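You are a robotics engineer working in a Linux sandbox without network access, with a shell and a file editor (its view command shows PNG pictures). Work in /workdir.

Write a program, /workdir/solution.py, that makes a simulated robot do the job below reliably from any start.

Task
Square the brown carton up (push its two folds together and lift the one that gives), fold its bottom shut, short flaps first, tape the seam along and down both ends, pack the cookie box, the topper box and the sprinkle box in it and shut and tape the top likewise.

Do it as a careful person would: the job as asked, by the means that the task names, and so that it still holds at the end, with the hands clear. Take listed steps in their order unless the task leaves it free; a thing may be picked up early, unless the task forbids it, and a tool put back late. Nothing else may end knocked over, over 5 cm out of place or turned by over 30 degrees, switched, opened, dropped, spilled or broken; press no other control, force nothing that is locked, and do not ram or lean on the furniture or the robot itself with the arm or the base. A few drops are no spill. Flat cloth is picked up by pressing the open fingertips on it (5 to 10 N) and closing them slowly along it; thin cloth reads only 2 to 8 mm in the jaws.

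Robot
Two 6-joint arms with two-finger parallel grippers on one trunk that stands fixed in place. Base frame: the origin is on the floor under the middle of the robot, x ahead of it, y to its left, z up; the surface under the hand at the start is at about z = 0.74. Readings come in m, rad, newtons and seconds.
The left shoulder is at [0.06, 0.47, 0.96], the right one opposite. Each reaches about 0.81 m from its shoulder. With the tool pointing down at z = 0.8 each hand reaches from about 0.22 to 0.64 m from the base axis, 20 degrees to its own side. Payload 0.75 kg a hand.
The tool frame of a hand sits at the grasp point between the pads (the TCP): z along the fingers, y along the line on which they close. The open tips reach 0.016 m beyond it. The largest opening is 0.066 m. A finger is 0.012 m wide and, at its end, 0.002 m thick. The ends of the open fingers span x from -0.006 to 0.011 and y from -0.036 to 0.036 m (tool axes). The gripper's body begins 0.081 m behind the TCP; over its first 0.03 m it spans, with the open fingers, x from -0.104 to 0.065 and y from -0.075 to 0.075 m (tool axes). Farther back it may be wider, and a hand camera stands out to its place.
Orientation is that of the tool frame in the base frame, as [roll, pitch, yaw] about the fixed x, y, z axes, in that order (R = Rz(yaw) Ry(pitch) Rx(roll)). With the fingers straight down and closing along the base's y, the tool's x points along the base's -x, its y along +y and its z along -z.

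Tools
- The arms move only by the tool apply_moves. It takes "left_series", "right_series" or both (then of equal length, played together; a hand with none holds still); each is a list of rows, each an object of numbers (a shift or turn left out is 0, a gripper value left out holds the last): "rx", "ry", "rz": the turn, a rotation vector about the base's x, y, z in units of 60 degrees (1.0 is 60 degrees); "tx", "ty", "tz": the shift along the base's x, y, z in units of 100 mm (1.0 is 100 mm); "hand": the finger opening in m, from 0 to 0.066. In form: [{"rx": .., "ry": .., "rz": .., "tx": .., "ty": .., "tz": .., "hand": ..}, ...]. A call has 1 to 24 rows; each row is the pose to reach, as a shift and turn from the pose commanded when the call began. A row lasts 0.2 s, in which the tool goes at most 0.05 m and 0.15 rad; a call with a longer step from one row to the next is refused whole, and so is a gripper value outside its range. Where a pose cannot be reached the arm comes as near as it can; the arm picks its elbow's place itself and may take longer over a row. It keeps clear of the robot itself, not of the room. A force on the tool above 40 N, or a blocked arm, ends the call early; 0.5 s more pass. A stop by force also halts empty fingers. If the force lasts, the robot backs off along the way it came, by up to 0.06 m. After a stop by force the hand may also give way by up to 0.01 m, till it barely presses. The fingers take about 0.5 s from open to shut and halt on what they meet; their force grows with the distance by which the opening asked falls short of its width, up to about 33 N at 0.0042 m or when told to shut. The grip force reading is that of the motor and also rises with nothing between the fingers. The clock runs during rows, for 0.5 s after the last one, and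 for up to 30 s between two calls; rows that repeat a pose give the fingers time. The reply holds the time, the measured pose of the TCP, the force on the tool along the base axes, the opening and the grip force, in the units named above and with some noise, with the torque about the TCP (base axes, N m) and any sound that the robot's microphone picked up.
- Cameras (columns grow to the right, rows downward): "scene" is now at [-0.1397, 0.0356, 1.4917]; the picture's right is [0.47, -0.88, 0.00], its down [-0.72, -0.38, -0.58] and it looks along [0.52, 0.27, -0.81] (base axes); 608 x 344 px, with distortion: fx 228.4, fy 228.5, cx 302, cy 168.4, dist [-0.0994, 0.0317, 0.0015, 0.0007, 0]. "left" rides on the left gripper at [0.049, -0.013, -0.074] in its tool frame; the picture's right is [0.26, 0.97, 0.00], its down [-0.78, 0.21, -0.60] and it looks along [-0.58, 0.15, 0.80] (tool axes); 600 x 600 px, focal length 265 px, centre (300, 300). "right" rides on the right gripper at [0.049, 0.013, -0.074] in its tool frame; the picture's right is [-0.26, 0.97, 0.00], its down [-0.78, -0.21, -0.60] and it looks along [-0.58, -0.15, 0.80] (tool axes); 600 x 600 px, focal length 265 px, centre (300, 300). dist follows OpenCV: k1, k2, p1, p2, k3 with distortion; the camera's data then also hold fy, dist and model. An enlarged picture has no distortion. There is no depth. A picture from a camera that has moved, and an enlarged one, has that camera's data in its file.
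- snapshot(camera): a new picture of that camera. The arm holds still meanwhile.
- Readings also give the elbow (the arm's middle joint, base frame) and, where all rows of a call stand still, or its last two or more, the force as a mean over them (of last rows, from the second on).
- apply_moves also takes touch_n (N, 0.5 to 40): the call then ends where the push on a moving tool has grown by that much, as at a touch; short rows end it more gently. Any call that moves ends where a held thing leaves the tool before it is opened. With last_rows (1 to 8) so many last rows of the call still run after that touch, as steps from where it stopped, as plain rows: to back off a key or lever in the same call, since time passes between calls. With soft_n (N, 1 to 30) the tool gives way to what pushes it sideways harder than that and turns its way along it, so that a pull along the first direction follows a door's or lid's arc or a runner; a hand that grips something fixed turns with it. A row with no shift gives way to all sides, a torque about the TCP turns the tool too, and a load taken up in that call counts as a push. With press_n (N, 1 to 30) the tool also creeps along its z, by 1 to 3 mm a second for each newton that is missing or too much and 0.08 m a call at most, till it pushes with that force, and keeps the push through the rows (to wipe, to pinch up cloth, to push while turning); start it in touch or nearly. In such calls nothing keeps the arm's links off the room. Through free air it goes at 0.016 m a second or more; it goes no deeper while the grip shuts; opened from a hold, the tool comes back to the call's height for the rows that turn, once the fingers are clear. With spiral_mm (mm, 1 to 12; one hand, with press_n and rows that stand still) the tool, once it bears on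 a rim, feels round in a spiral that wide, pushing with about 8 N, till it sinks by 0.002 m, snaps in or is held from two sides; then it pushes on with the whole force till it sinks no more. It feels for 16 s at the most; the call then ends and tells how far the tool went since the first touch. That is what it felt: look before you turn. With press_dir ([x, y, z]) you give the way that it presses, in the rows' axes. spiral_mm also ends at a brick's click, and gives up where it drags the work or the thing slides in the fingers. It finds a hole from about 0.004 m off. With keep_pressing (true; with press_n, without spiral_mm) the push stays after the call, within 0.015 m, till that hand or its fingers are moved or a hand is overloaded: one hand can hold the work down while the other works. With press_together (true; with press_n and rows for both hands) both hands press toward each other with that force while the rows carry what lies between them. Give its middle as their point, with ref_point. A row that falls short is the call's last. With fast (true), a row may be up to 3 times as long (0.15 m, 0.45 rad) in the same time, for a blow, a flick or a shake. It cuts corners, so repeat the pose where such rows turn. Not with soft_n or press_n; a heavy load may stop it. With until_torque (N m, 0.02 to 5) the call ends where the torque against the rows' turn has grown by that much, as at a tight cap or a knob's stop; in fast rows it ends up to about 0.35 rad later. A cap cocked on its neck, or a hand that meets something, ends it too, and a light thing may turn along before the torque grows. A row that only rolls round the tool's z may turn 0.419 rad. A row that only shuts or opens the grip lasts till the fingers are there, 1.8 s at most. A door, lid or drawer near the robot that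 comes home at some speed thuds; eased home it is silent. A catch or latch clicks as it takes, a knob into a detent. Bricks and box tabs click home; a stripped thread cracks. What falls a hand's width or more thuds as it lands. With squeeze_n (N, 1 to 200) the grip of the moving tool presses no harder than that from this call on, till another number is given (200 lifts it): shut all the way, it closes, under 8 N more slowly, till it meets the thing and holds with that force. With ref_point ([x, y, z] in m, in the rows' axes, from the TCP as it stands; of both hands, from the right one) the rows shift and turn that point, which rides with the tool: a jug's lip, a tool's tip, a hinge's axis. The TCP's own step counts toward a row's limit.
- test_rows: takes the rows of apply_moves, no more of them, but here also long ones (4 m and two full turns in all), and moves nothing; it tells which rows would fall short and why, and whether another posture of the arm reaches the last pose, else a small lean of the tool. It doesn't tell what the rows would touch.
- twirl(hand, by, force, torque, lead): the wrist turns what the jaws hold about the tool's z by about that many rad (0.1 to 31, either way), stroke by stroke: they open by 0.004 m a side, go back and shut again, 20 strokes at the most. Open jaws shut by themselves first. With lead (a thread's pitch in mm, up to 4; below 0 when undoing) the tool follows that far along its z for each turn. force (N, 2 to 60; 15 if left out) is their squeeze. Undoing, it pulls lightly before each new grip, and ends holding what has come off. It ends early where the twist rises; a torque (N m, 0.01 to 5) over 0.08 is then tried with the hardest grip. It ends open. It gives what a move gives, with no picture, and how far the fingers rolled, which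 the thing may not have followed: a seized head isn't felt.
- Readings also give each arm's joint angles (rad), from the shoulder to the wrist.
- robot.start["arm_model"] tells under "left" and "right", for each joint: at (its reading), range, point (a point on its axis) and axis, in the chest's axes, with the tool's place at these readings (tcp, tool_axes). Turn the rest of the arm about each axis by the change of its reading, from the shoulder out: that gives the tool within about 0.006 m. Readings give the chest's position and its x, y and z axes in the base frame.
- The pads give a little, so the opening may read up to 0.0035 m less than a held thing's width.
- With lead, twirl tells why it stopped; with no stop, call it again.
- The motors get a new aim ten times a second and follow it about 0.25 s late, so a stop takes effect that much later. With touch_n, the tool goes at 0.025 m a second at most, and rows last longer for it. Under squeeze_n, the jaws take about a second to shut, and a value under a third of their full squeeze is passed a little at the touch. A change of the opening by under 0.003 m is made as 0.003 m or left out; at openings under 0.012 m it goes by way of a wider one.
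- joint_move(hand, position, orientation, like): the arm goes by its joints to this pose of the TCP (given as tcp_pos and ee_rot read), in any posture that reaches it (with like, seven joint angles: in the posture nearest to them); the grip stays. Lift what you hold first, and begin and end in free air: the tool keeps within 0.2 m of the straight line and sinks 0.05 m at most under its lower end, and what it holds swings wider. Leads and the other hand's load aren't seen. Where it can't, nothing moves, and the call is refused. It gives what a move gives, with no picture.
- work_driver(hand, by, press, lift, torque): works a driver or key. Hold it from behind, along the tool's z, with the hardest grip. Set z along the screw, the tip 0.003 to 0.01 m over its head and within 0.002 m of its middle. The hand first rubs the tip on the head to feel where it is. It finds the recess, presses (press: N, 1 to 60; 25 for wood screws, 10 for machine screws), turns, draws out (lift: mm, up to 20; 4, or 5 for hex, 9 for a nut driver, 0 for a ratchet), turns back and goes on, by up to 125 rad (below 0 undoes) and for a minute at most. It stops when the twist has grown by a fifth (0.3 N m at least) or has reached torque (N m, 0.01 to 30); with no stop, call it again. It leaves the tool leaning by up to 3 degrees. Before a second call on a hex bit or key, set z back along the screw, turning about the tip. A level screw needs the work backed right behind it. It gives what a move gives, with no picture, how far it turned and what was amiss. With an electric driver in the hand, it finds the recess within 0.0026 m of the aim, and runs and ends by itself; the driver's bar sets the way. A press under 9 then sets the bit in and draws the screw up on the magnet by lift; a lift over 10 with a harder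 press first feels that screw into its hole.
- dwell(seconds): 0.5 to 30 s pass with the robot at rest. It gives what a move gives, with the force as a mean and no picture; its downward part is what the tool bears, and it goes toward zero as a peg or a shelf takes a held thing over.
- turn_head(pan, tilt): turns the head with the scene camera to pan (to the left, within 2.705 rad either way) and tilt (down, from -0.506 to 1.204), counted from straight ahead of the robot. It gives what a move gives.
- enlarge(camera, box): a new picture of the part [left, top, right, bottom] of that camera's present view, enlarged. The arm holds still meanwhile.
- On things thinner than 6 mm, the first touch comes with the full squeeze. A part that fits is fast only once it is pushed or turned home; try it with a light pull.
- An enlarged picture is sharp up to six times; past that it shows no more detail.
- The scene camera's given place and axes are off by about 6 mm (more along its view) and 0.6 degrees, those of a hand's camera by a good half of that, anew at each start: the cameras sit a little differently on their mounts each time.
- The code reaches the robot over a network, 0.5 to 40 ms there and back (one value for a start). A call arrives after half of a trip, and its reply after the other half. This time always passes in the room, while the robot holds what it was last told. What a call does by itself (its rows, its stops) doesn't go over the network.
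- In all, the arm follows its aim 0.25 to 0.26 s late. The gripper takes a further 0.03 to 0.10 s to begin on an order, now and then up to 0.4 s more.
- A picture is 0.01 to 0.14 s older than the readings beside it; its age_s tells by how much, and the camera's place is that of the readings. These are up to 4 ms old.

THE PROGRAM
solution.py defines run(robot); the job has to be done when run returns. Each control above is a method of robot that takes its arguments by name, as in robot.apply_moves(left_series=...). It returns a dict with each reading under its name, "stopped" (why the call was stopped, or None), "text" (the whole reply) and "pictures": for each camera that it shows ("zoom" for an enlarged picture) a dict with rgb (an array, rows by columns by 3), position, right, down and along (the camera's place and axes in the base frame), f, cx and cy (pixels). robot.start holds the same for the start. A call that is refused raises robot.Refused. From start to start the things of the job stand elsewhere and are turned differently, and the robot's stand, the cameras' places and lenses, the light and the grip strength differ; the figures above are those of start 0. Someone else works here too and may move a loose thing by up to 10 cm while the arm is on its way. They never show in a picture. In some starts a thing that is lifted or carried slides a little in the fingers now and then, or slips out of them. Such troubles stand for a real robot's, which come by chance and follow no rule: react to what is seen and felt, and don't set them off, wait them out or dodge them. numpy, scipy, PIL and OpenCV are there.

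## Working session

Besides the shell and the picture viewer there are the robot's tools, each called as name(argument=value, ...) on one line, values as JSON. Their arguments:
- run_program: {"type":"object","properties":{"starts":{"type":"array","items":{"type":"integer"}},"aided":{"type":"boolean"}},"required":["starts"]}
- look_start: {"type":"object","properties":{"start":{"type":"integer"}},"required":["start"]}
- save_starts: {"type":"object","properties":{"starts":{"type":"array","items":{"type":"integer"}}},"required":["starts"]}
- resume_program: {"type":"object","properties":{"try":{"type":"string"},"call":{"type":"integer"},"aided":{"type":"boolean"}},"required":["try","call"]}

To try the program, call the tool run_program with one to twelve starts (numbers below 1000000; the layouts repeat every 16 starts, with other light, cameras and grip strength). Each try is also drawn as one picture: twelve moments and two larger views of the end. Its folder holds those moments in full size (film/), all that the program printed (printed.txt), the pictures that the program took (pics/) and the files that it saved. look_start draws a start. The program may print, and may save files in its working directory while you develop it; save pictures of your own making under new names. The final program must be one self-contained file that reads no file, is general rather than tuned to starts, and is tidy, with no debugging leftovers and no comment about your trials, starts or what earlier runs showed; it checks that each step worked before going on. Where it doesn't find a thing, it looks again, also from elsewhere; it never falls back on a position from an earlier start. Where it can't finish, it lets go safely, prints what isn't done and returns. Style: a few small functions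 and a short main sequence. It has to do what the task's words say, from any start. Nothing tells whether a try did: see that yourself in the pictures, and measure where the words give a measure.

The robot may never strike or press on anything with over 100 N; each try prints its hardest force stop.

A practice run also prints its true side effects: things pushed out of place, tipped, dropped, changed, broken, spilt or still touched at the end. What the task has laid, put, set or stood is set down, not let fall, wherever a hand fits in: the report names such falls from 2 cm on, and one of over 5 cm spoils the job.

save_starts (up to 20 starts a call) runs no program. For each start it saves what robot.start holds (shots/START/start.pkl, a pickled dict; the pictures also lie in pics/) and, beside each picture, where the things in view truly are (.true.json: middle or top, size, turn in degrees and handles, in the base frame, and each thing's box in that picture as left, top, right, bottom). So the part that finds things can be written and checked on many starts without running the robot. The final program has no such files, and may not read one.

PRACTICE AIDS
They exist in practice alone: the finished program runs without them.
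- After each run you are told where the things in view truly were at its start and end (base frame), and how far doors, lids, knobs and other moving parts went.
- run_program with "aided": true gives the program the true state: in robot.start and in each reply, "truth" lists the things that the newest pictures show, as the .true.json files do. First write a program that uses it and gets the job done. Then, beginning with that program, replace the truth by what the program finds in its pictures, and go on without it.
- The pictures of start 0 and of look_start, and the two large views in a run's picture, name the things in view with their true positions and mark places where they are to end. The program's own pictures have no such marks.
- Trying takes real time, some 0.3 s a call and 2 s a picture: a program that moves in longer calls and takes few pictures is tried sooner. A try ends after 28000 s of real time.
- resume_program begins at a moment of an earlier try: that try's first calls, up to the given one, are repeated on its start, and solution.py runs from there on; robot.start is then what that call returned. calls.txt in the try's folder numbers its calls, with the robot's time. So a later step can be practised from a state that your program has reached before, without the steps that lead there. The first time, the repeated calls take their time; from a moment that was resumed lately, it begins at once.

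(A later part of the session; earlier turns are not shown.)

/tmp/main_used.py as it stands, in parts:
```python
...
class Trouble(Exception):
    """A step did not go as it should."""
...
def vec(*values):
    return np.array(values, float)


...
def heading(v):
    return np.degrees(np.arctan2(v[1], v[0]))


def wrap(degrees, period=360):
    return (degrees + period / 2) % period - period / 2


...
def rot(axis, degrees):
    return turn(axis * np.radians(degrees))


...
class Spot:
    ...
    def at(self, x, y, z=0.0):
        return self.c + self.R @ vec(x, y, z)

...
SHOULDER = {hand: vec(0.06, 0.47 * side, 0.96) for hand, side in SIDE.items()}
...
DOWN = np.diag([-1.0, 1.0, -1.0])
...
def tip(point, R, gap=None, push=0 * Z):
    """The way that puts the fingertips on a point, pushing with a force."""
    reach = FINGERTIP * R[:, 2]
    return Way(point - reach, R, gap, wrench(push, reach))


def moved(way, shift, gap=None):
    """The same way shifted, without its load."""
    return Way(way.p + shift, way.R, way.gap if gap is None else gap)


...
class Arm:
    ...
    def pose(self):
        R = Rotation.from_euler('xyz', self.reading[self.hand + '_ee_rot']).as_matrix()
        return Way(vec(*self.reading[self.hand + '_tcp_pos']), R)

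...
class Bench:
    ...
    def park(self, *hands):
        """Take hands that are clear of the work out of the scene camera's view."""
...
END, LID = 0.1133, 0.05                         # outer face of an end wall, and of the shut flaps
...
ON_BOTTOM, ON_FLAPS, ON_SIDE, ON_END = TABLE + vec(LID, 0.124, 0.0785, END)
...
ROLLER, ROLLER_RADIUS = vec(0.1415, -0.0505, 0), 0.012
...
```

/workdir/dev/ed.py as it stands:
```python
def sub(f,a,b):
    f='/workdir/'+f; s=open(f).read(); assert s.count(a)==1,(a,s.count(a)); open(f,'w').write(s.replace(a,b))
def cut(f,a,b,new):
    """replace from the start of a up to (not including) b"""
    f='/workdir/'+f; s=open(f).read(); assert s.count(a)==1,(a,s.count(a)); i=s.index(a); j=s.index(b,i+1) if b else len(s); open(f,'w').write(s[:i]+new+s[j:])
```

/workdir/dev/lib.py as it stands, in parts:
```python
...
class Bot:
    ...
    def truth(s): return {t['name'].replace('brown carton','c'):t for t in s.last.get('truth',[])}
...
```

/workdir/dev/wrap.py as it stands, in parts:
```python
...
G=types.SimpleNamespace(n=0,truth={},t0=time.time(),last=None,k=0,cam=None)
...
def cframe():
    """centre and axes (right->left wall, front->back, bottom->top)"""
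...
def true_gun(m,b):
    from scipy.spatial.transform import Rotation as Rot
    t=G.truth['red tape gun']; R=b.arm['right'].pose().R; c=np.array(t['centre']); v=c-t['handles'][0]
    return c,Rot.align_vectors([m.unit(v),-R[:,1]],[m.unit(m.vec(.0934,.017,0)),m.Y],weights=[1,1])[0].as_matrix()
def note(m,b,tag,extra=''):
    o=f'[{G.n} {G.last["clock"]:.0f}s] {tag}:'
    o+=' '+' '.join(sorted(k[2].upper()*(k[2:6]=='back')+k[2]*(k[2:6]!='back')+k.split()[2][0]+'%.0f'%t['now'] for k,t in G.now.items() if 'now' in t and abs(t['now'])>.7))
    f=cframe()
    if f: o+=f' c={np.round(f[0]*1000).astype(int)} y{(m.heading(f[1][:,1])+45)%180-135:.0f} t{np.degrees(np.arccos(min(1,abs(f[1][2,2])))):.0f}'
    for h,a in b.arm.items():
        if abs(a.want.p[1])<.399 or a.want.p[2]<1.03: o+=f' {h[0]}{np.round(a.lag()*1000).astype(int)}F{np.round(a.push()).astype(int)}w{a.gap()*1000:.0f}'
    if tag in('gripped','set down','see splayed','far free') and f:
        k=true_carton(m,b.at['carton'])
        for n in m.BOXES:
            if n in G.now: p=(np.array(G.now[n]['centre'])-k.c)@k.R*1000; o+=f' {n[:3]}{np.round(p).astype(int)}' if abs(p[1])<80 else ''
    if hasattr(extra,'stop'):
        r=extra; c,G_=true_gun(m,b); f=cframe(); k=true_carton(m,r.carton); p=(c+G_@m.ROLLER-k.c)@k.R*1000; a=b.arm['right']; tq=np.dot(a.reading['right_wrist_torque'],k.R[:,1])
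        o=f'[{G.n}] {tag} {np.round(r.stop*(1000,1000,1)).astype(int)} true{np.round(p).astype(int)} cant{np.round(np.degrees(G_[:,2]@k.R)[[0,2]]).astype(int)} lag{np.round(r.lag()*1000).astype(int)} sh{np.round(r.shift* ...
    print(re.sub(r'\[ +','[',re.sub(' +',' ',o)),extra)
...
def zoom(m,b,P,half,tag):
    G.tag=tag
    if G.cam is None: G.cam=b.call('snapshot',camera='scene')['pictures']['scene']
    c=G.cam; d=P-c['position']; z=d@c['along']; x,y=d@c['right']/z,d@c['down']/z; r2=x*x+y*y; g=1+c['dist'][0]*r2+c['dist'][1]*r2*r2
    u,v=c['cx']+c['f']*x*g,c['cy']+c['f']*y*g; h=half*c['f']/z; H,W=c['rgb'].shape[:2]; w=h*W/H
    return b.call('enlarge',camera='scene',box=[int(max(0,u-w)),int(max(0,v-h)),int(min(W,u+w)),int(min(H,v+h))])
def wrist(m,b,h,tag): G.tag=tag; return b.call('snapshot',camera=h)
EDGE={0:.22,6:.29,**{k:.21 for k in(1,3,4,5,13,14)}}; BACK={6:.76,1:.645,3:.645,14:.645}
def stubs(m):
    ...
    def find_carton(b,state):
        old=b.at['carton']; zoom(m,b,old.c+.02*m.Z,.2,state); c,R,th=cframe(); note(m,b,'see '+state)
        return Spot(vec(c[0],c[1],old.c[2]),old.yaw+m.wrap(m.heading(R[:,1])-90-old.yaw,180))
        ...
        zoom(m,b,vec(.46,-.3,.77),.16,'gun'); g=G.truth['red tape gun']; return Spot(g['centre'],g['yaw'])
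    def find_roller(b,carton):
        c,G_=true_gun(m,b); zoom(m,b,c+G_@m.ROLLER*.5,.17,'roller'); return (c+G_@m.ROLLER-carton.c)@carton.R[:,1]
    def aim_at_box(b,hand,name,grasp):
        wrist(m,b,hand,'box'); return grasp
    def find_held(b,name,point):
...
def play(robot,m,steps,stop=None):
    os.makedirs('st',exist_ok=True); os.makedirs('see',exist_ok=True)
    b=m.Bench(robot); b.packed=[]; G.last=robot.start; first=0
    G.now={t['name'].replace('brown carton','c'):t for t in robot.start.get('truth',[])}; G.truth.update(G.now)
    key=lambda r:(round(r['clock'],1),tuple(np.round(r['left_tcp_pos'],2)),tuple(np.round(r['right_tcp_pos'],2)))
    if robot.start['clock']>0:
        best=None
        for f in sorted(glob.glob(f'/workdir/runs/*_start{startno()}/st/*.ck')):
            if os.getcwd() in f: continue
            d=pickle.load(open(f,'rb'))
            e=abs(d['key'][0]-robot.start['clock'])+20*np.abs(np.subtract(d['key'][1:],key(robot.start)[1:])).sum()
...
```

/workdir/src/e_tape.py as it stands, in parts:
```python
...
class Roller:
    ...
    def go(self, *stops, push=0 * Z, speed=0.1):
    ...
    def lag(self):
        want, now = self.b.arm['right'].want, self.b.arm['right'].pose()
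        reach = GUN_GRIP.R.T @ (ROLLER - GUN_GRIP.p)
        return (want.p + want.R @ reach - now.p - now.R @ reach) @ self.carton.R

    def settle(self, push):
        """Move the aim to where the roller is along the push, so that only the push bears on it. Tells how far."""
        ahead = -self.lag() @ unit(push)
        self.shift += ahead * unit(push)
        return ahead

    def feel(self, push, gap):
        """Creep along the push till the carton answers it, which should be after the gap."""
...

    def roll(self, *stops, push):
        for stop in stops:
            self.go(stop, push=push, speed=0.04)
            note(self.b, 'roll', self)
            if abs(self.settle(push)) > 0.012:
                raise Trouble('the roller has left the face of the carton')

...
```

resume_program(try="runs/054_start11", call=234, aided=true)

```text
start 11: the program ran to its end; ended at 494 s after 58 calls; force stops 0; side effects: none; picture: runs/055_start11/film.png
truly, at the start (base frame, m): cookie box middle [0.619, 0.215, 0.759], turned -132.0 degrees; brown carton inside top [0.381, 0.14, 0.818], turned -90.0 degrees; topper box middle [0.625, 0.426, 0.757], turned 88.0 degrees; sprinkle box middle [0.505, -0.179, 0.758], turned 169.0 degrees; brown carton back bottom flap middle [0.337, -0.01, 0.751], turned to 0.0 degrees (shut 90.0, open 0.0); brown carton back wall middle [0.423, -0.01, 0.751], turned to 178.0 degrees (shut 90.0, open 0.0); brown carton front bottom flap middle [0.337, 0.14, 0.742], turned to 0.0 degrees (shut 90.0, open 0.0); brown carton left bottom flap middle [0.341, 0.175, 0.748], turned to 0.0 degrees (shut 90.0, open 0.0); brown carton back top flap middle [0.509, -0.01, 0.751], turned to 0.0 degrees (shut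 90.0, open 0.0); brown carton left wall middle [0.423, 0.175, 0.748], turned to 2.0 degrees (shut 90.0, open 0.0); brown carton front top flap middle [0.509, 0.14, 0.742], turned to 0.0 degrees (shut 90.0, open 0.0); brown carton left top flap middle [0.505, 0.175, 0.748], turned to 0.0 degrees (shut 90.0, open 0.0); red tape gun middle [0.452, -0.321, 0.769], turned 10.0 degrees
truly, at the end (base frame, m): brown carton middle [0.455, -0.119, 0.79], turned 141.0 degrees; small dropper bottle middle [0.358, -0.529, 0.773], turned -115.0 degrees; small dropper bottle middle [0.398, -0.571, 0.773], turned -90.0 degrees; red tape gun middle [0.462, -0.324, 0.769], turned 8.0 degrees; small dropper bottle middle [0.358, -0.613, 0.773], turned -65.0 degrees; small dropper bottle middle [0.398, -0.655, 0.773], turned -115.0 degrees; small dropper bottle middle [0.358, -0.697, 0.773], turned -90.0 degrees; brown carton front top flap middle [0.479, -0.089, 0.838], turned to 90.2 degrees (shut 90.0, open 0.0); colour holder middle [0.468, -0.655, 0.753], turned -90.0 degrees; small dropper bottle middle [0.398, -0.739, 0.773], turned -65.0 degrees; brown carton left top flap middle [0.563, -0.106, 0.834], turned to 90.0 degrees (shut 90.0, open 0.0)
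truly, parts that move: brown carton back bottom flap turns from 90 (shut) to 0 (open) degrees: 0 at the start, 0 to 90 on the way, 90 at the end; brown carton back wall turns from 90 (shut) to 0 (open) degrees: 178 at the start, 87.8 to 178 on the way, 87.9 at the end; brown carton front bottom flap turns from 90 (shut) to 0 (open) degrees: 0 at the start, 0 to 0 on the way, 0 at the end; brown carton left bottom flap turns from 90 (shut) to 0 (open) degrees: 0 at the start, 0 to 89.7 on the way, 89.7 at the end; brown carton back top flap turns from 90 (shut) to 0 (open) degrees: 0 at the start, 0 to 90.3 on the way, 90.3 at the end; brown carton left wall turns from 90 (shut) to 0 (open) degrees: 2 at the start, 2 to 92.2 on the way, 92.1 at the end; brown carton front top flap turns from 90 (shut) to 0 (open) degrees: 0 at the start, 0 to 90.3 on the way, 90.2 at the end; brown carton left top flap turns from 90 (shut) to 0 (open) degrees: 0 at the start, 0 to 90.1 on the way, 90 at the end
-3 -1] lag[1 2 0] sh[-15 -18 0] Tq-0.92 w22.1 c[0 0 0]0  
[244] roll [125 12 -52] true[125 -5 5] cant[-3 -1] lag[0 3 3] sh[-16 -18 0] Tq-0.87 w22.1 c[0 0 0]0  
[245] roll [125 20 -52] true[125 -5 12] cant[-3 -1] lag[0 3 4] sh[-17 -18 0] Tq-0.83 w22.1 c[0 0 0]0 rip 
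[246] roll [125 30 -52] true[125 -4 22] cant[-3 -1] lag[0 3 3] sh[-17 -18 0] Tq-0.89 w22.1 c[0 0 0]0  
[247] far top [125 62 -52] true[104 -1 65] cant[0 -1] lag[20 -3 -5] sh[-17 -18 0] Tq-0.05 w22.1 c[0 0 0]0 rip 
== along2 call 247 t=429 rt=115
  !! 248 None {'heard': 'snap'}
[248] lifted [105 78 -52] true[99 -3 73] cant[-2 -1] lag[4 -2 3] sh[-17 -18 0] Tq-0.10 w21.9 c[0 0 0]0 snap 
[249] lifted [105 78 -30] true[102 -8 74] cant[-1 0] lag[0 1 3] sh[-17 -18 0] Tq0.02 w21.9 c[0 0 0]0  
[250] lifted [101 78 0] true[94 -9 73] cant[0 0] lag[1 0 4] sh[-17 -18 0] Tq0.12 w21.9 c[0 0 0]0  
[255] roll [80 62 0] true[80 -7 61] cant[-1 1] lag[-8 4 -1] sh[-17 -10 -1] Tq0.21 w21.9 c[0 0 0]0 rip 
[256] roll [40 62 0] true[39 -7 61] cant[-1 1] lag[-8 4 0] sh[-17 -10 0] Tq0.26 w21.9 c[0 0 0]0 rip 
[257] roll [5 62 0] true[3 -6 61] cant[-1 1] lag[-8 2 -1] sh[-17 -10 0] Tq0.20 w21.9 c[0 0 0]0 rip 
  !! 259 None {'heard': 'rip, rip'}
[259] roll [-40 62 8] true[-44 -7 61] cant[-1 1] lag[-6 4 -1] sh[-17 -10 0] Tq0.08 w21.9 c[0 0 0]0 rip, 
[260] roll [-85 62 8] true[-93 -7 61] cant[-1 1] lag[-5 5 0] sh[-17 -10 1] Tq0.09 w21.9 c[0 0 0]0 rip 
[261] near top [-125 62 8] true[-138 -6 50] cant[0 2] lag[-1 4 11] sh[-17 -10 2] Tq0.16 w21.9 c[0 0 0]0 rip 
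== near2 call 261 t=449 rt=190
[265] felt top [-83 62 80] true[-102 9 63] cant[2 -1] lag[2 -4 -3] sh[-17 -10 7] Tq-0.16 w21.9 c[0 0 0]0  
[269 460s] steady: Bb90 Bt90 Bw88 ft90 lt90 lw92 rt90 rw92 c=[505 -61 790] y-39 t0 l[1 3 -9]F[2 -2 -17]w0 r[1 -5 -7]F[-5 -16 3]w22 
[274] roll [-125 44 80] true[-120 -3 57] cant[1 -1] lag[-7 -3 -12] sh[0 -21 7] Tq0.24 w21.9 c[0 0 0]0 rip 
[275] roll [-125 30 80] true[-121 -3 55] cant[2 -2] lag[1 -4 -24] sh[6 -21 7] Tq-0.71 w21.9 c[0 0 0]0  
[276] roll [-125 15 80] true[-126 3 34] cant[2 -3] lag[6 -8 -18] sh[5 -21 7] Tq0.56 w21.9 c[0 0 0]0 rip 
  !! 277 None {'heard': 'snap, rip'}
[277] roll [-125 -7 73] true[-126 -10 -2] cant[1 0] lag[0 1 -4] sh[0 -21 7] Tq0.66 w21.9 c[0 0 0]0 snap 
[281] cut [-130 -7 30] true[-132 -18 -6] cant[1 1] lag[2 3 3] sh[-3 -21 7] Tq0.42 w21.9 c[0 0 0]0  
  !! 282 None {'heard': 'snap'}
FAILED near2 TypeError('cannot unpack non-iterable NoneType object') ['near:17', 'find_carton:106']
[291 494s] fail: ft90 lt90
```

```bash
cd /workdir; head -7 runs/055_start11/printed.txt | cut -c1-170; ls runs/055_start11/pics | grep png | tr '\n' ' '; N=4 dev/m 2 0.7 zoom
```

```text
resumed 054_start11/st/234_far2.ck 0.00
== far2 call 234 t=414 rt=62
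  !! 242 None {'heard': 'snap, rip'}
[242] roll [125 -3 -52] true[126 -3 1] cant[-2 -1] lag[0 -1 -6] sh[-15 -18 0] Tq-0.71 w21.9 c[0 0 0]0 snap 
[243] roll [125 5 -52] true[125 -3 1] cant[-3 -1] lag[1 2 0] sh[-15 -18 0] Tq-0.92 w22.1 c[0 0 0]0  
[244] roll [125 12 -52] true[125 -5 5] cant[-3 -1] lag[0 3 3] sh[-16 -18 0] Tq-0.87 w22.1 c[0 0 0]0  
[245] roll [125 20 -52] true[125 -5 12] cant[-3 -1] lag[0 3 4] sh[-17 -18 0] Tq-0.83 w22.1 c[0 0 0]0 rip 
284_zoom.png 300_zoom.png 317_zoom.png 342_zoom.png 343_zoom.png 
```

View /workdir/v/a.png

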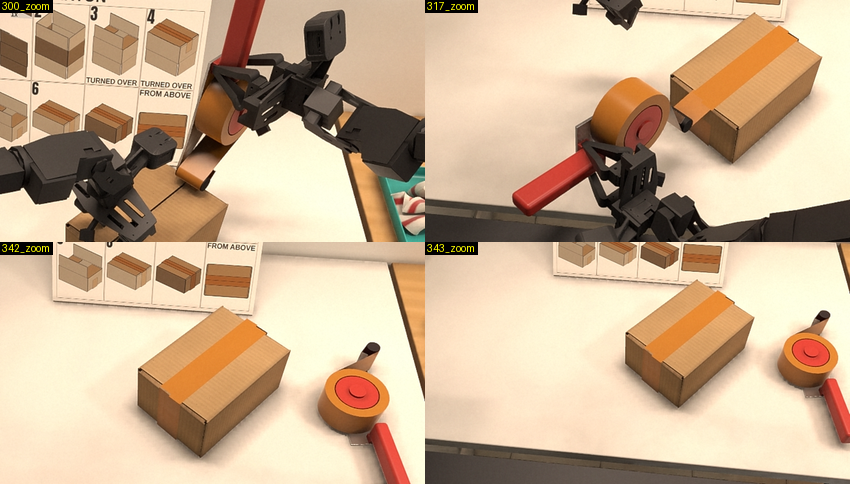

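```bash
cd /workdir/dev; python - <<'E'
from ed import *
cut('src/e_tape.py',"    def roll(self, *stops, push):",None,'''    def touch_top(self, x, lean):
        """Learn where the roller truly is: its height by touching the flaps, the rest by sight."""
        self.go((x, ABOVE + 0.02, lean))
        self.feel(-2.5 * Z, 0.02)
        self.shift[:2] += vec(x, 0) - find_roller(self.b, self.carton, self.b.arm['right'].pose(), x)
        note(self.b, 'felt top', self)
        self.go((x, ABOVE + 0.015, lean))

    def roll(self, *stops, push):
        """Roll through the stops, and tell whether tape was heard coming off all the way."""
        heard = []
        for stop in stops:
            self.go(stop, push=push, speed=0.04)
            heard.append('rip' in self.b.heard)
            note(self.b, 'roll', self)
            if abs(self.settle(push)) > 0.014:
                raise Trouble('the roller has left the face of the carton')
        return all(heard[1:])


OUTSIDE, ABOVE, LEG = END + ROLLER_RADIUS, LID + ROLLER_RADIUS, -0.005     # the roller's x at a wall, its z on top and lowest
FAR_LEAN, NEAR_LEAN, WALL_PUSH, TOP_PUSH = -52, 80, 7.5, 8.0


def tape_far_end(roller):
    roller.go((OUTSIDE, ABOVE + 0.05, 0), speed=0.15)
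    roller.touch_top(0.085, -35)
    roller.go((OUTSIDE + 0.02, ABOVE + 0.015, -40), (OUTSIDE + 0.02, LEG, FAR_LEAN))
    roller.feel(-3 * X, 0.02)
    roller.roll((OUTSIDE, LEG, FAR_LEAN), (OUTSIDE, 0.035, FAR_LEAN), push=-WALL_PUSH * X)
    roller.go((OUTSIDE, ABOVE + 0.004, FAR_LEAN + 5), push=-WALL_PUSH * X, speed=0.025)
    note(roller.b, 'far top', roller)
    roller.go((END - 0.008, ABOVE + 0.02, FAR_LEAN + 10))


def tape_along(roller):
    b, carton = roller.b, roller.carton
    roller.touch_top(0.085, 0)
    roller.go((END - 0.01, ABOVE + 0.01, 0))
    roller.roll(*[(x, ABOVE, 0) for x in (END - 0.01, 0.055, 0.005)], push=-TOP_PUSH * Z)
    b.go('left', moved(b.arm['left'].want, 0.02 * Z), moved(b.arm['left'].want, carton.R @ vec(-0.05, 0.17, 0.07), 0.04))
    roller.roll(*[(x, ABOVE, 8) for x in (-0.04, -0.085)], push=-TOP_PUSH * Z)
    roller.go((-END - 0.012, ABOVE, 8), push=-TOP_PUSH * Z, speed=0.03)
    note(b, 'near top', roller)
    roller.go((-END - 0.012, ABOVE + 0.02, 8), (-END, ABOVE + 0.02, 40))


def steady(carton, up=0.0, push=0 * Z):
    """The left fingertips on the far half of the taped flaps, clear of the gun at the near wall."""
    point = carton.at(0.03, 0.025, LID + up)
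    return tip(point, rot(Z, heading(point - SHOULDER['left']) - 25) @ rot(Y, -55) @ DOWN, 0, push)


def tape_near_end(roller):
    b, carton = roller.b, roller.carton
    low_lean = np.interp(carton.c[2], (ON_BOTTOM, ON_FLAPS), (74, NEAR_LEAN))     # keeps the wrist off the robot's base
    roller.touch_top(-0.075, NEAR_LEAN)
    roller.go((-OUTSIDE - 0.018, ABOVE + 0.015, NEAR_LEAN), (-OUTSIDE - 0.018, 0.041, NEAR_LEAN))
    roller.shift[2] += roller.lag()[2]
    b.go('left', steady(carton, 0.06), steady(carton, 0.015))
    b.go('left', steady(carton, 0, -13 * Z), speed=0.06, touching=True)
    roller.feel(3 * X, 0.018)
    roller.roll((-OUTSIDE, 0.041, NEAR_LEAN), (-OUTSIDE, 0.015, NEAR_LEAN), (-OUTSIDE, LEG, low_lean), push=WALL_PUSH * X)
    roller.go((-OUTSIDE - 0.012, LEG, low_lean - 5), (-OUTSIDE - 0.025, LEG, 30))
    roller.feel(4 * X, 0.02)
    note(b, 'cut', roller)
    roller.go((-OUTSIDE - 0.04, LEG, 30), (-OUTSIDE - 0.04, ABOVE + 0.05, 30))
    b.go('left', steady(carton, 0.08))
    b.park('left')
''')
cut('dev/wrap.py',"    def find_roller(b,carton):","    def aim_at_box",'''    def find_roller(b,carton,pose,x):
        zoom(m,b,carton.at(x,0,.1),.17,'roller'); c,G_=true_gun(m,b); return ((c+G_@m.ROLLER-carton.c)@carton.R)[:2]
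''')
sub('dev/wrap.py',"old=b.at['carton']; zoom(m,b,old.c+.02*m.Z,.2,state); c,R,th=cframe(); note(m,b,'see '+state)","old=b.at['carton']; zoom(m,b,old.c+.02*m.Z,.2,state); note(m,b,'see '+state)\n        if cframe() is None: print('no truth'); return old\n        c,R,th=cframe()")
sub('dev/wrap.py',"    os.makedirs('st',exist_ok=True); os.makedirs('see',exist_ok=True)\n","    os.makedirs('st',exist_ok=True); os.makedirs('see',exist_ok=True); out=sys.stdout; sys.stdout=open('log.txt','w',buffering=1)\n")
sub('dev/wrap.py',"            break\n    return b","            break\n    sys.stdout=out; L=open('log.txt').read().splitlines(); print('\\n'.join([l[:170] for l in L if l.startswith(('FAIL','stop b')) or '!!' in l and 'heard' not in l][-4:]),'rt',int(time.time()-G.t0))\n    return b")
sub('dev/wrap.py',"            if n in G.now: p=","            if n in G.now and n in b.packed+[getattr(G,'box','')]: p=")
sub('dev/wrap.py',"        wrist(m,b,hand,'box'); return grasp","        wrist(m,b,hand,'box'); G.box=name; return grasp")
sub('dev/wrap.py',"{k.yaw-r.carton.yaw:.0f} {b.heard[:4]}'; extra=''","{k.yaw-r.carton.yaw:.0f} {b.heard[:9]} g{np.round((np.array(G.truth['red tape gun']['handles'][0])-a.pose().p)@a.pose().R*1000).astype(int)}'; extra=''")
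E
```

```text
(no output)
```

run_program(starts=[24,1,13,14,2,7], aided=true)

```text
start 24: the program ran to its end; ended at 157 s after 90 calls; force stops 0; side effects: order carton back bottom is still touched; order carton front bottom is still touched; tape gun is still touched; picture: runs/056_start24/film.png
truly, at the start (base frame, m): cookie box middle [0.437, 0.342, 0.759], turned 0.0 degrees; brown carton inside top [0.381, 0.14, 0.818], turned -90.0 degrees; topper box middle [0.613, 0.227, 0.757], turned -118.0 degrees; sprinkle box middle [0.621, -0.114, 0.758], turned -77.0 degrees; brown carton back bottom flap middle [0.337, -0.01, 0.751], turned to 0.0 degrees (shut 90.0, open 0.0); brown carton back wall middle [0.423, -0.01, 0.751], turned to 178.0 degrees (shut 90.0, open 0.0); brown carton back top flap middle [0.509, -0.01, 0.751], turned to 0.0 degrees (shut 90.0, open 0.0); brown carton front bottom flap middle [0.337, 0.14, 0.742], turned to 0.0 degrees (shut 90.0, open 0.0); brown carton left bottom flap middle [0.34, 0.175, 0.748], turned to 0.0 degrees (shut 90.0, open 0.0); brown carton left wall middle [0.423, 0.175, 0.748], turned to 2.0 degrees (shut 90.0, open 0.0); brown carton left top flap middle [0.505, 0.175, 0.748], turned to 0.0 degrees (shut 90.0, open 0.0); red tape gun middle [0.452, -0.321, 0.769], turned 10.0 degrees
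truly, at the end (base frame, m): brown carton middle [0.368, -0.046, 0.864], turned -14.0 degrees; cookie box middle [0.519, 0.341, 0.759], turned -1.0 degrees; brown carton inside top [0.386, 0.029, 0.906], turned -14.0 degrees; topper box middle [0.596, 0.269, 0.757], turned -117.0 degrees; sprinkle box middle [0.552, -0.182, 0.758], turned -76.0 degrees; brown carton left bottom flap middle [0.312, 0.049, 0.906], turned to 93.5 degrees (shut 90.0, open 0.0); red tape gun middle [0.644, -0.04, 0.945], turned 163.0 degrees; brown carton left wall middle [0.275, 0.057, 0.864], turned to 92.3 degrees (shut 90.0, open 0.0); brown carton front bottom flap middle [0.377, -0.009, 0.912], turned to 89.6 degrees (shut 90.0, open 0.0); brown carton back bottom flap middle [0.39, 0.068, 0.912], turned to 90.4 degrees (shut 90.0, open 0.0); brown carton back wall middle [0.399, 0.105, 0.864], turned to 87.7 degrees (shut 90.0, open 0.0); brown carton left top flap middle [0.275, 0.057, 0.781], turned to -0.0 degrees (shut 90.0, open 0.0); brown carton right bottom flap middle [0.455, 0.01, 0.905], turned to 94.8 degrees (shut 90.0, open 0.0); brown carton front top flap middle [0.368, -0.046, 0.778], turned to 0.3 degrees (shut 90.0, open 0.0); brown carton back top flap middle [0.398, 0.101, 0.778], turned to 5.6 degrees (shut 90.0, open 0.0); carton leaflet middle [0.827, 0.065, 0.873], turned -90.0 degrees
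truly, parts that move: brown carton back bottom flap turns from 90 (shut) to 0 (open) degrees: 0 at the start, -0.2 to 90.5 on the way, 90.4 at the end; brown carton back wall turns from 90 (shut) to 0 (open) degrees: 178 at the start, 45 to 178 on the way, 87.7 at the end; brown carton back top flap turns from 90 (shut) to 0 (open) degrees: 0 at the start, -0.6 to 7.3 on the way, 5.6 at the end; brown carton front bottom flap turns from 90 (shut) to 0 (open) degrees: 0 at the start, -1.7 to 90.4 on the way, 89.6 at the end; brown carton left bottom flap turns from 90 (shut) to 0 (open) degrees: 0 at the start, -4.1 to 155 on the way, 93.5 at the end; brown carton left wall turns from 90 (shut) to 0 (open) degrees: 2 at the start, 2 to 135 on the way, 92.3 at the end; brown carton left top flap turns from 90 (shut) to 0 (open) degrees: 0 at the start, 0 to 0 on the way, -0 at the end; brown carton front top flap turns from 90 (shut) to 0 (open) degrees: 0 at the start, -0.4 to 2.5 on the way, 0.3 at the end
  !! 89 None {'right hand out of reach, approached as far as the arm can': 'row 10 (row 10: joint 2 at its end (1 is at the shoulder); short by 0.019 m and 0.035 rad)'}
FAILED far Trouble('right hand out of reach, approached as far as the arm can') ['far:14', 'tape_far_end:749', 'go:698', 'braced:260'] rt 297

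start 1: the program ran to its end; ended at 163 s after 91 calls; force stops 1, the hardest at 40 N; side effects: order carton back bottom is still touched; order carton front bottom is still touched; tape gun is still touched; picture: runs/056_start1/film.png
truly, at the start (base frame, m): brown carton middle [0.411, 0.215, 0.742], turned -117.0 degrees; cookie box middle [0.343, 0.423, 0.759], turned 58.0 degrees; brown carton inside top [0.374, 0.234, 0.818], turned -117.0 degrees; topper box middle [0.607, 0.373, 0.757], turned -74.0 degrees; sprinkle box middle [0.494, -0.097, 0.758], turned 51.0 degrees; brown carton back wall middle [0.343, 0.082, 0.751], turned to 178.0 degrees (shut 90.0, open 0.0); brown carton back bottom flap middle [0.266, 0.121, 0.751], turned to 0.0 degrees (shut 90.0, open 0.0); brown carton back top flap middle [0.42, 0.042, 0.751], turned to 0.0 degrees (shut 90.0, open 0.0); brown carton front bottom flap middle [0.334, 0.254, 0.742], turned to 0.0 degrees (shut 90.0, open 0.0); brown carton front top flap middle [0.488, 0.176, 0.742], turned to 0.0 degrees (shut 90.0, open 0.0); brown carton left wall middle [0.427, 0.246, 0.748], turned to 2.0 degrees (shut 90.0, open 0.0); brown carton left bottom flap middle [0.354, 0.284, 0.748], turned to 0.0 degrees (shut 90.0, open 0.0); brown carton left top flap middle [0.5, 0.209, 0.748], turned to 0.0 degrees (shut 90.0, open 0.0); red tape gun middle [0.466, -0.264, 0.769], turned 9.0 degrees
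truly, at the end (base frame, m): brown carton middle [0.356, -0.06, 0.864], turned -17.0 degrees; cookie box middle [0.316, 0.444, 0.759], turned 58.0 degrees; topper box middle [0.607, 0.373, 0.757], turned -74.0 degrees; sprinkle box middle [0.533, -0.151, 0.758], turned 40.0 degrees; brown carton left bottom flap middle [0.305, 0.037, 0.905], turned to 94.5 degrees (shut 90.0, open 0.0); red tape gun middle [0.632, -0.063, 0.856], turned 169.0 degrees; brown carton left wall middle [0.268, 0.047, 0.864], turned to 92.3 degrees (shut 90.0, open 0.0); brown carton back bottom flap middle [0.383, 0.052, 0.914], turned to 87.1 degrees (shut 90.0, open 0.0); brown carton front bottom flap middle [0.367, -0.023, 0.914], turned to 86.9 degrees (shut 90.0, open 0.0); brown carton back wall middle [0.394, 0.089, 0.864], turned to 87.7 degrees (shut 90.0, open 0.0); brown carton right bottom flap middle [0.445, -0.008, 0.905], turned to 94.4 degrees (shut 90.0, open 0.0); brown carton left top flap middle [0.268, 0.047, 0.782], turned to -0.0 degrees (shut 90.0, open 0.0); carton leaflet middle [0.75, 0.073, 0.873], turned -90.0 degrees; brown carton back top flap middle [0.394, 0.089, 0.778], turned to 0.7 degrees (shut 90.0, open 0.0); brown carton front top flap middle [0.356, -0.06, 0.778], turned to -0.3 degrees (shut 90.0, open 0.0)
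truly, parts that move: brown carton back wall turns from 90 (shut) to 0 (open) degrees: 178 at the start, 45 to 178 on the way, 87.7 at the end; brown carton back bottom flap turns from 90 (shut) to 0 (open) degrees: 0 at the start, 0 to 90.5 on the way, 87.1 at the end; brown carton back top flap turns from 90 (shut) to 0 (open) degrees: 0 at the start, -0.8 to 1 on the way, 0.7 at the end; brown carton front bottom flap turns from 90 (shut) to 0 (open) degrees: 0 at the start, -1.8 to 90.5 on the way, 86.9 at the end; brown carton front top flap turns from 90 (shut) to 0 (open) degrees: 0 at the start, -0.7 to 2.7 on the way, -0.3 at the end; brown carton left wall turns from 90 (shut) to 0 (open) degrees: 2 at the start, 2 to 135 on the way, 92.3 at the end; brown carton left bottom flap turns from 90 (shut) to 0 (open) degrees: 0 at the start, -0.7 to 156.6 on the way, 94.5 at the end; brown carton left top flap turns from 90 (shut) to 0 (open) degrees: 0 at the start, 0 to 0 on the way, -0 at the end
  !! 90 stopped in row 2 (right hand): the force on the tool passed its limit at 40 N (the readings are from after the stop); th {}
FAILED far Trouble('stopped in row 2 (right hand): the force on the tool passed its limit at 40 N (the readings are from after the stop); the commanded pose is now the me rt 317

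start 13: the program ran to its end; ended at 500 s after 293 calls; force stops 0; side effects: tape gun is still touched; tape gun does not stay where it was left; picture: runs/056_start13/film.png
truly, at the start (base frame, m): brown carton middle [0.324, 0.243, 0.742], turned -80.0 degrees; cookie box middle [0.449, 0.414, 0.759], turned 170.0 degrees; brown carton inside top [0.282, 0.236, 0.818], turned -80.0 degrees; topper box middle [0.596, 0.278, 0.757], turned 12.0 degrees; sprinkle box middle [0.572, -0.066, 0.758], turned -8.0 degrees; brown carton back bottom flap middle [0.265, 0.08, 0.751], turned to 0.0 degrees (shut 90.0, open 0.0); brown carton back wall middle [0.35, 0.096, 0.751], turned to 178.0 degrees (shut 90.0, open 0.0); brown carton left top flap middle [0.399, 0.292, 0.748], turned to 0.0 degrees (shut 90.0, open 0.0); brown carton back top flap middle [0.435, 0.111, 0.751], turned to 0.0 degrees (shut 90.0, open 0.0); brown carton left wall middle [0.317, 0.278, 0.748], turned to 2.0 degrees (shut 90.0, open 0.0); brown carton left bottom flap middle [0.236, 0.263, 0.748], turned to 0.0 degrees (shut 90.0, open 0.0); brown carton front top flap middle [0.409, 0.258, 0.742], turned to 0.0 degrees (shut 90.0, open 0.0); red tape gun middle [0.412, -0.208, 0.769], turned 0.0 degrees; brown carton front bottom flap middle [0.239, 0.228, 0.742], turned to 0.0 degrees (shut 90.0, open 0.0)
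truly, at the end (base frame, m): brown carton middle [0.451, -0.053, 0.79], turned 141.0 degrees; topper box middle [0.516, -0.008, 0.763], turned -130.0 degrees; red tape gun middle [0.259, 0.199, 1.082], turned 33.0 degrees; brown carton right top flap middle [0.444, 0.05, 0.834], turned to 90.0 degrees (shut 90.0, open 0.0); brown carton right wall middle [0.416, 0.075, 0.79], turned to 92.3 degrees (shut 90.0, open 0.0); brown carton back top flap middle [0.529, 0.032, 0.838], turned to 90.3 degrees (shut 90.0, open 0.0); brown carton back wall middle [0.553, 0.062, 0.79], turned to 87.7 degrees (shut 90.0, open 0.0); brown carton front top flap middle [0.476, -0.024, 0.838], turned to 90.2 degrees (shut 90.0, open 0.0); brown carton left top flap middle [0.56, -0.041, 0.834], turned to 90.1 degrees (shut 90.0, open 0.0); carton leaflet middle [0.783, 0.155, 0.873], turned -90.0 degrees; brown carton left wall middle [0.589, -0.067, 0.79], turned to 92.3 degrees (shut 90.0, open 0.0)
truly, parts that move: brown carton back bottom flap turns from 90 (shut) to 0 (open) degrees: 0 at the start, 0 to 90.5 on the way, 90 at the end; brown carton back wall turns from 90 (shut) to 0 (open) degrees: 178 at the start, 45 to 178 on the way, 87.7 at the end; brown carton left top flap turns from 90 (shut) to 0 (open) degrees: 0 at the start, 0 to 149.6 on the way, 90.1 at the end; brown carton back top flap turns from 90 (shut) to 0 (open) degrees: 0 at the start, -89.5 to 90.3 on the way, 90.3 at the end; brown carton left wall turns from 90 (shut) to 0 (open) degrees: 2 at the start, 2 to 135 on the way, 92.3 at the end; brown carton left bottom flap turns from 90 (shut) to 0 (open) degrees: 0 at the start, -2.5 to 155.3 on the way, 89.7 at the end; brown carton front top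 flap turns from 90 (shut) to 0 (open) degrees: 0 at the start, -91 to 90.4 on the way, 90.2 at the end; brown carton front bottom flap turns from 90 (shut) to 0 (open) degrees: 0 at the start, 0 to 90.5 on the way, 90 at the end
  !! 292 stopped in row 9 (right hand): the arm was blocked; the commanded pose is now the measured one {}
FAILED near2 Trouble('stopped in row 9 (right hand): the arm was blocked; the commanded pose is now the measured one') ['near:17', 'tape_near_end:790', 'park:285', 'move: rt 1244

start 14: the program ran to its end; ended at 200 s after 114 calls; force stops 0; side effects: order carton back bottom is still touched; order carton front bottom is still touched; tape gun is still touched; tape gun does not stay where it was left; picture: runs/056_start14/film.png
truly, at the start (base frame, m): brown carton middle [0.388, 0.118, 0.742], turned -49.0 degrees; cookie box middle [0.324, 0.354, 0.759], turned 106.0 degrees; brown carton inside top [0.356, 0.091, 0.818], turned -49.0 degrees; topper box middle [0.671, 0.388, 0.757], turned -119.0 degrees; sprinkle box middle [0.681, -0.229, 0.758], turned 101.0 degrees; brown carton left top flap middle [0.427, 0.198, 0.748], turned to 0.0 degrees (shut 90.0, open 0.0); brown carton left wall middle [0.365, 0.145, 0.748], turned to 2.0 degrees (shut 90.0, open 0.0); brown carton back bottom flap middle [0.42, -0.052, 0.751], turned to 0.0 degrees (shut 90.0, open 0.0); brown carton front bottom flap middle [0.322, 0.062, 0.742], turned to 0.0 degrees (shut 90.0, open 0.0); brown carton left bottom flap middle [0.302, 0.091, 0.748], turned to 0.0 degrees (shut 90.0, open 0.0); brown carton front top flap middle [0.453, 0.174, 0.742], turned to 0.0 degrees (shut 90.0, open 0.0); brown carton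 back wall middle [0.485, 0.005, 0.751], turned to 178.0 degrees (shut 90.0, open 0.0); red tape gun middle [0.396, -0.309, 0.769], turned 25.0 degrees; brown carton back top flap middle [0.551, 0.061, 0.751], turned to 0.0 degrees (shut 90.0, open 0.0)
truly, at the end (base frame, m): brown carton middle [0.352, -0.032, 0.864], turned -19.0 degrees; cookie box middle [0.273, 0.355, 0.759], turned 107.0 degrees; brown carton inside top [0.377, 0.041, 0.906], turned -19.0 degrees; topper box middle [0.623, 0.495, 0.757], turned -118.0 degrees; sprinkle box middle [0.603, -0.29, 0.758], turned 100.0 degrees; brown carton left bottom flap middle [0.305, 0.068, 0.906], turned to 92.5 degrees (shut 90.0, open 0.0); brown carton left wall middle [0.269, 0.079, 0.864], turned to 92.4 degrees (shut 90.0, open 0.0); red tape gun middle [0.639, -0.053, 0.933], turned 162.0 degrees; brown carton front bottom flap middle [0.365, 0.004, 0.915], turned to 85.2 degrees (shut 90.0, open 0.0); brown carton back bottom flap middle [0.384, 0.079, 0.912], turned to 90.4 degrees (shut 90.0, open 0.0); brown carton back wall middle [0.397, 0.116, 0.864], turned to 87.6 degrees (shut 90.0, open 0.0); brown carton right bottom flap middle [0.443, 0.016, 0.907], turned to 92.3 degrees (shut 90.0, open 0.0); brown carton left top flap middle [0.269, 0.079, 0.781], turned to 0.0 degrees (shut 90.0, open 0.0); brown carton front top flap middle [0.353, -0.028, 0.778], turned to 5.4 degrees (shut 90.0, open 0.0); brown carton back top flap middle [0.396, 0.115, 0.778], turned to 1.1 degrees (shut 90.0, open 0.0); carton leaflet middle [0.743, 0.068, 0.873], turned -86.0 degrees
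truly, parts that move: brown carton left top flap turns from 90 (shut) to 0 (open) degrees: 0 at the start, 0 to 0 on the way, 0 at the end; brown carton left wall turns from 90 (shut) to 0 (open) degrees: 2 at the start, 2 to 135 on the way, 92.4 at the end; brown carton back bottom flap turns from 90 (shut) to 0 (open) degrees: 0 at the start, 0 to 90.4 on the way, 90.4 at the end; brown carton front bottom flap turns from 90 (shut) to 0 (open) degrees: 0 at the start, -2.5 to 88.1 on the way, 85.2 at the end; brown carton left bottom flap turns from 90 (shut) to 0 (open) degrees: 0 at the start, 0 to 153.6 on the way, 92.5 at the end; brown carton front top flap turns from 90 (shut) to 0 (open) degrees: 0 at the start, 0 to 18.3 on the way, 5.4 at the end; brown carton back wall turns from 90 (shut) to 0 (open) degrees: 178 at the start, 45 to 178 on the way, 87.6 at the end; brown carton back top flap turns from 90 (shut) to 0 (open) degrees: 0 at the start, -1.3 to 2.5 on the way, 1.1 at the end
  !! 113 None {'right hand out of reach, approached as far as the arm can': 'row 10 (row 10: joint 2 at its end (1 is at the shoulder); short by 0.02 m and 0.035 rad)'}
FAILED far Trouble('right hand out of reach, approached as far as the arm can') ['far:14', 'tape_far_end:749', 'go:698', 'braced:260'] rt 402

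start 2: the program ran to its end; ended at 173 s after 96 calls; force stops 0; side effects: order carton back bottom is still touched; order carton front bottom is still touched; tape gun is still touched; tape gun does not stay where it was left; picture: runs/056_start2/film.png
truly, at the start (base frame, m): brown carton middle [0.452, 0.147, 0.742], turned -96.0 degrees; cookie box middle [0.42, 0.376, 0.759], turned -104.0 degrees; brown carton inside top [0.41, 0.152, 0.818], turned -96.0 degrees; topper box middle [0.707, 0.406, 0.757], turned 91.0 degrees; sprinkle box middle [0.695, -0.283, 0.758], turned 101.0 degrees; brown carton back bottom flap middle [0.35, 0.007, 0.751], turned to 0.0 degrees (shut 90.0, open 0.0); brown carton back wall middle [0.436, -0.002, 0.751], turned to 178.0 degrees (shut 90.0, open 0.0); brown carton back top flap middle [0.521, -0.011, 0.751], turned to 0.0 degrees (shut 90.0, open 0.0); brown carton front bottom flap middle [0.366, 0.156, 0.742], turned to 0.0 degrees (shut 90.0, open 0.0); brown carton left bottom flap middle [0.374, 0.191, 0.748], turned to 0.0 degrees (shut 90.0, open 0.0); brown carton left wall middle [0.456, 0.182, 0.748], turned to 2.0 degrees (shut 90.0, open 0.0); red tape gun middle [0.448, -0.285, 0.769], turned 10.0 degrees; brown carton front top flap middle [0.538, 0.138, 0.742], turned to 0.0 degrees (shut 90.0, open 0.0); brown carton left top flap middle [0.538, 0.173, 0.748], turned to 0.0 degrees (shut 90.0, open 0.0)
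truly, at the end (base frame, m): brown carton middle [0.371, -0.047, 0.864], turned -14.0 degrees; cookie box middle [0.506, 0.36, 0.759], turned -131.0 degrees; topper box middle [0.635, 0.419, 0.757], turned 91.0 degrees; sprinkle box middle [0.631, -0.395, 0.758], turned 101.0 degrees; brown carton left bottom flap middle [0.315, 0.047, 0.906], turned to 93.6 degrees (shut 90.0, open 0.0); brown carton left wall middle [0.277, 0.055, 0.864], turned to 92.3 degrees (shut 90.0, open 0.0); red tape gun middle [0.647, -0.052, 0.943], turned 153.0 degrees; brown carton back bottom flap middle [0.392, 0.067, 0.912], turned to 90.3 degrees (shut 90.0, open 0.0); brown carton front bottom flap middle [0.38, -0.01, 0.913], turned to 88.1 degrees (shut 90.0, open 0.0); brown carton back wall middle [0.401, 0.104, 0.864], turned to 87.7 degrees (shut 90.0, open 0.0); brown carton left top flap middle [0.278, 0.055, 0.781], turned to 1.2 degrees (shut 90.0, open 0.0); brown carton right bottom flap middle [0.457, 0.009, 0.906], turned to 93.7 degrees (shut 90.0, open 0.0); brown carton front top flap middle [0.371, -0.046, 0.778], turned to 0.9 degrees (shut 90.0, open 0.0); brown carton back top flap middle [0.401, 0.102, 0.778], turned to 3.1 degrees (shut 90.0, open 0.0); carton leaflet middle [0.771, 0.083, 0.873], turned -100.0 degrees
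truly, parts that move: brown carton back bottom flap turns from 90 (shut) to 0 (open) degrees: 0 at the start, 0 to 90.4 on the way, 90.3 at the end; brown carton back wall turns from 90 (shut) to 0 (open) degrees: 178 at the start, 45 to 178 on the way, 87.7 at the end; brown carton back top flap turns from 90 (shut) to 0 (open) degrees: 0 at the start, -1.2 to 5.9 on the way, 3.1 at the end; brown carton front bottom flap turns from 90 (shut) to 0 (open) degrees: 0 at the start, -0.6 to 90.4 on the way, 88.1 at the end; brown carton left bottom flap turns from 90 (shut) to 0 (open) degrees: 0 at the start, -2.5 to 155.4 on the way, 93.6 at the end; brown carton left wall turns from 90 (shut) to 0 (open) degrees: 2 at the start, 2 to 135 on the way, 92.3 at the end; brown carton front top flap turns from 90 (shut) to 0 (open) degrees: 0 at the start, -0.5 to 2.9 on the way, 0.9 at the end; brown carton left top flap turns from 90 (shut) to 0 (open) degrees: 0 at the start, 0 to 1.5 on the way, 1.2 at the end
  !! 95 None {'right hand out of reach, approached as far as the arm can': 'row 9 (row 9: joint 2 at its end (1 is at the shoulder); short by 0.02 m and 0.035 rad)'}
FAILED far Trouble('right hand out of reach, approached as far as the arm can') ['far:14', 'tape_far_end:749', 'go:698', 'braced:260'] rt 351

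start 7: the program ran to its end; ended at 34 s after 26 calls; force stops 0; side effects: none; picture: runs/056_start7/film.png
truly, at the start (base frame, m): brown carton middle [0.419, 0.026, 0.742], turned -107.0 degrees; cookie box middle [0.391, 0.32, 0.759], turned -148.0 degrees; brown carton inside top [0.379, 0.038, 0.818], turned -107.0 degrees; topper box middle [0.512, 0.263, 0.757], turned 104.0 degrees; sprinkle box middle [0.634, -0.058, 0.758], turned -57.0 degrees; brown carton left bottom flap middle [0.351, 0.083, 0.748], turned to 0.0 degrees (shut 90.0, open 0.0); brown carton left wall middle [0.43, 0.059, 0.748], turned to 2.0 degrees (shut 90.0, open 0.0); brown carton front bottom flap middle [0.337, 0.051, 0.742], turned to 0.0 degrees (shut 90.0, open 0.0); brown carton back bottom flap middle [0.293, -0.092, 0.751], turned to 0.0 degrees (shut 90.0, open 0.0); brown carton left top flap middle [0.508, 0.035, 0.748], turned to 0.0 degrees (shut 90.0, open 0.0); brown carton back wall middle [0.375, -0.118, 0.751], turned to 178.0 degrees (shut 90.0, open 0.0); brown carton front top flap middle [0.502, 0.0, 0.742], turned to 0.0 degrees (shut 90.0, open 0.0); brown carton back top flap middle [0.458, -0.143, 0.751], turned to 0.0 degrees (shut 90.0, open 0.0)
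truly, at the end (base frame, m): brown carton middle [0.419, 0.026, 0.742], turned -107.0 degrees; cookie box middle [0.332, 0.446, 0.759], turned -146.0 degrees; brown carton inside top [0.379, 0.038, 0.818], turned -107.0 degrees; topper box middle [0.514, 0.313, 0.757], turned 105.0 degrees; sprinkle box middle [0.634, -0.058, 0.758], turned -57.0 degrees; brown carton back top flap middle [0.458, -0.143, 0.751], turned to 0.0 degrees (shut 90.0, open 0.0); red tape gun middle [0.545, -0.271, 0.769], turned 27.0 degrees; brown carton front top flap middle [0.502, 0.0, 0.742], turned to 0.0 degrees (shut 90.0, open 0.0); brown carton left top flap middle [0.508, 0.035, 0.748], turned to 0.0 degrees (shut 90.0, open 0.0); brown carton back wall middle [0.375, -0.118, 0.751], turned to 178.0 degrees (shut 90.0, open 0.0); brown carton left wall middle [0.43, 0.059, 0.748], turned to 2.0 degrees (shut 90.0, open 0.0); brown carton back bottom flap middle [0.293, -0.092, 0.751], turned to 0.0 degrees (shut 90.0, open 0.0); brown carton front bottom flap middle [0.337, 0.051, 0.742], turned to 0.0 degrees (shut 90.0, open 0.0); brown carton left bottom flap middle [0.351, 0.083, 0.748], turned to 0.0 degrees (shut 90.0, open 0.0); carton leaflet middle [0.8, 0.099, 0.873], turned -92.0 degrees
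truly, parts that move: brown carton left bottom flap turns from 90 (shut) to 0 (open) degrees: 0 at the start, 0 to 0 on the way, 0 at the end; brown carton left wall turns from 90 (shut) to 0 (open) degrees: 2 at the start, 2 to 2 on the way, 2 at the end; brown carton front bottom flap turns from 90 (shut) to 0 (open) degrees: 0 at the start, 0 to 0 on the way, 0 at the end; brown carton back bottom flap turns from 90 (shut) to 0 (open) degrees: 0 at the start, 0 to 0 on the way, 0 at the end; brown carton left top flap turns from 90 (shut) to 0 (open) degrees: 0 at the start, 0 to 0 on the way, 0 at the end; brown carton back wall turns from 90 (shut) to 0 (open) degrees: 178 at the start, 178 to 178 on the way, 178 at the end; brown carton front top flap turns from 90 (shut) to 0 (open) degrees: 0 at the start, 0 to 0 on the way, 0 at the end; brown carton back top flap turns from 90 (shut) to 0 (open) degrees: 0 at the start, 0 to 0 on the way, 0 at the end
  !! 25 None {'right hand out of reach, approached as far as the arm can': "row 6 (row 6: the arm can't take that pose from this posture; short by 0.005 m and 0.0 rad)"}
FAILED lay_out Trouble('right hand out of reach, approached as far as the arm can') ['lay_out:412', 'make_room:380', 'drag:365', 'move:244'] rt 49
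```

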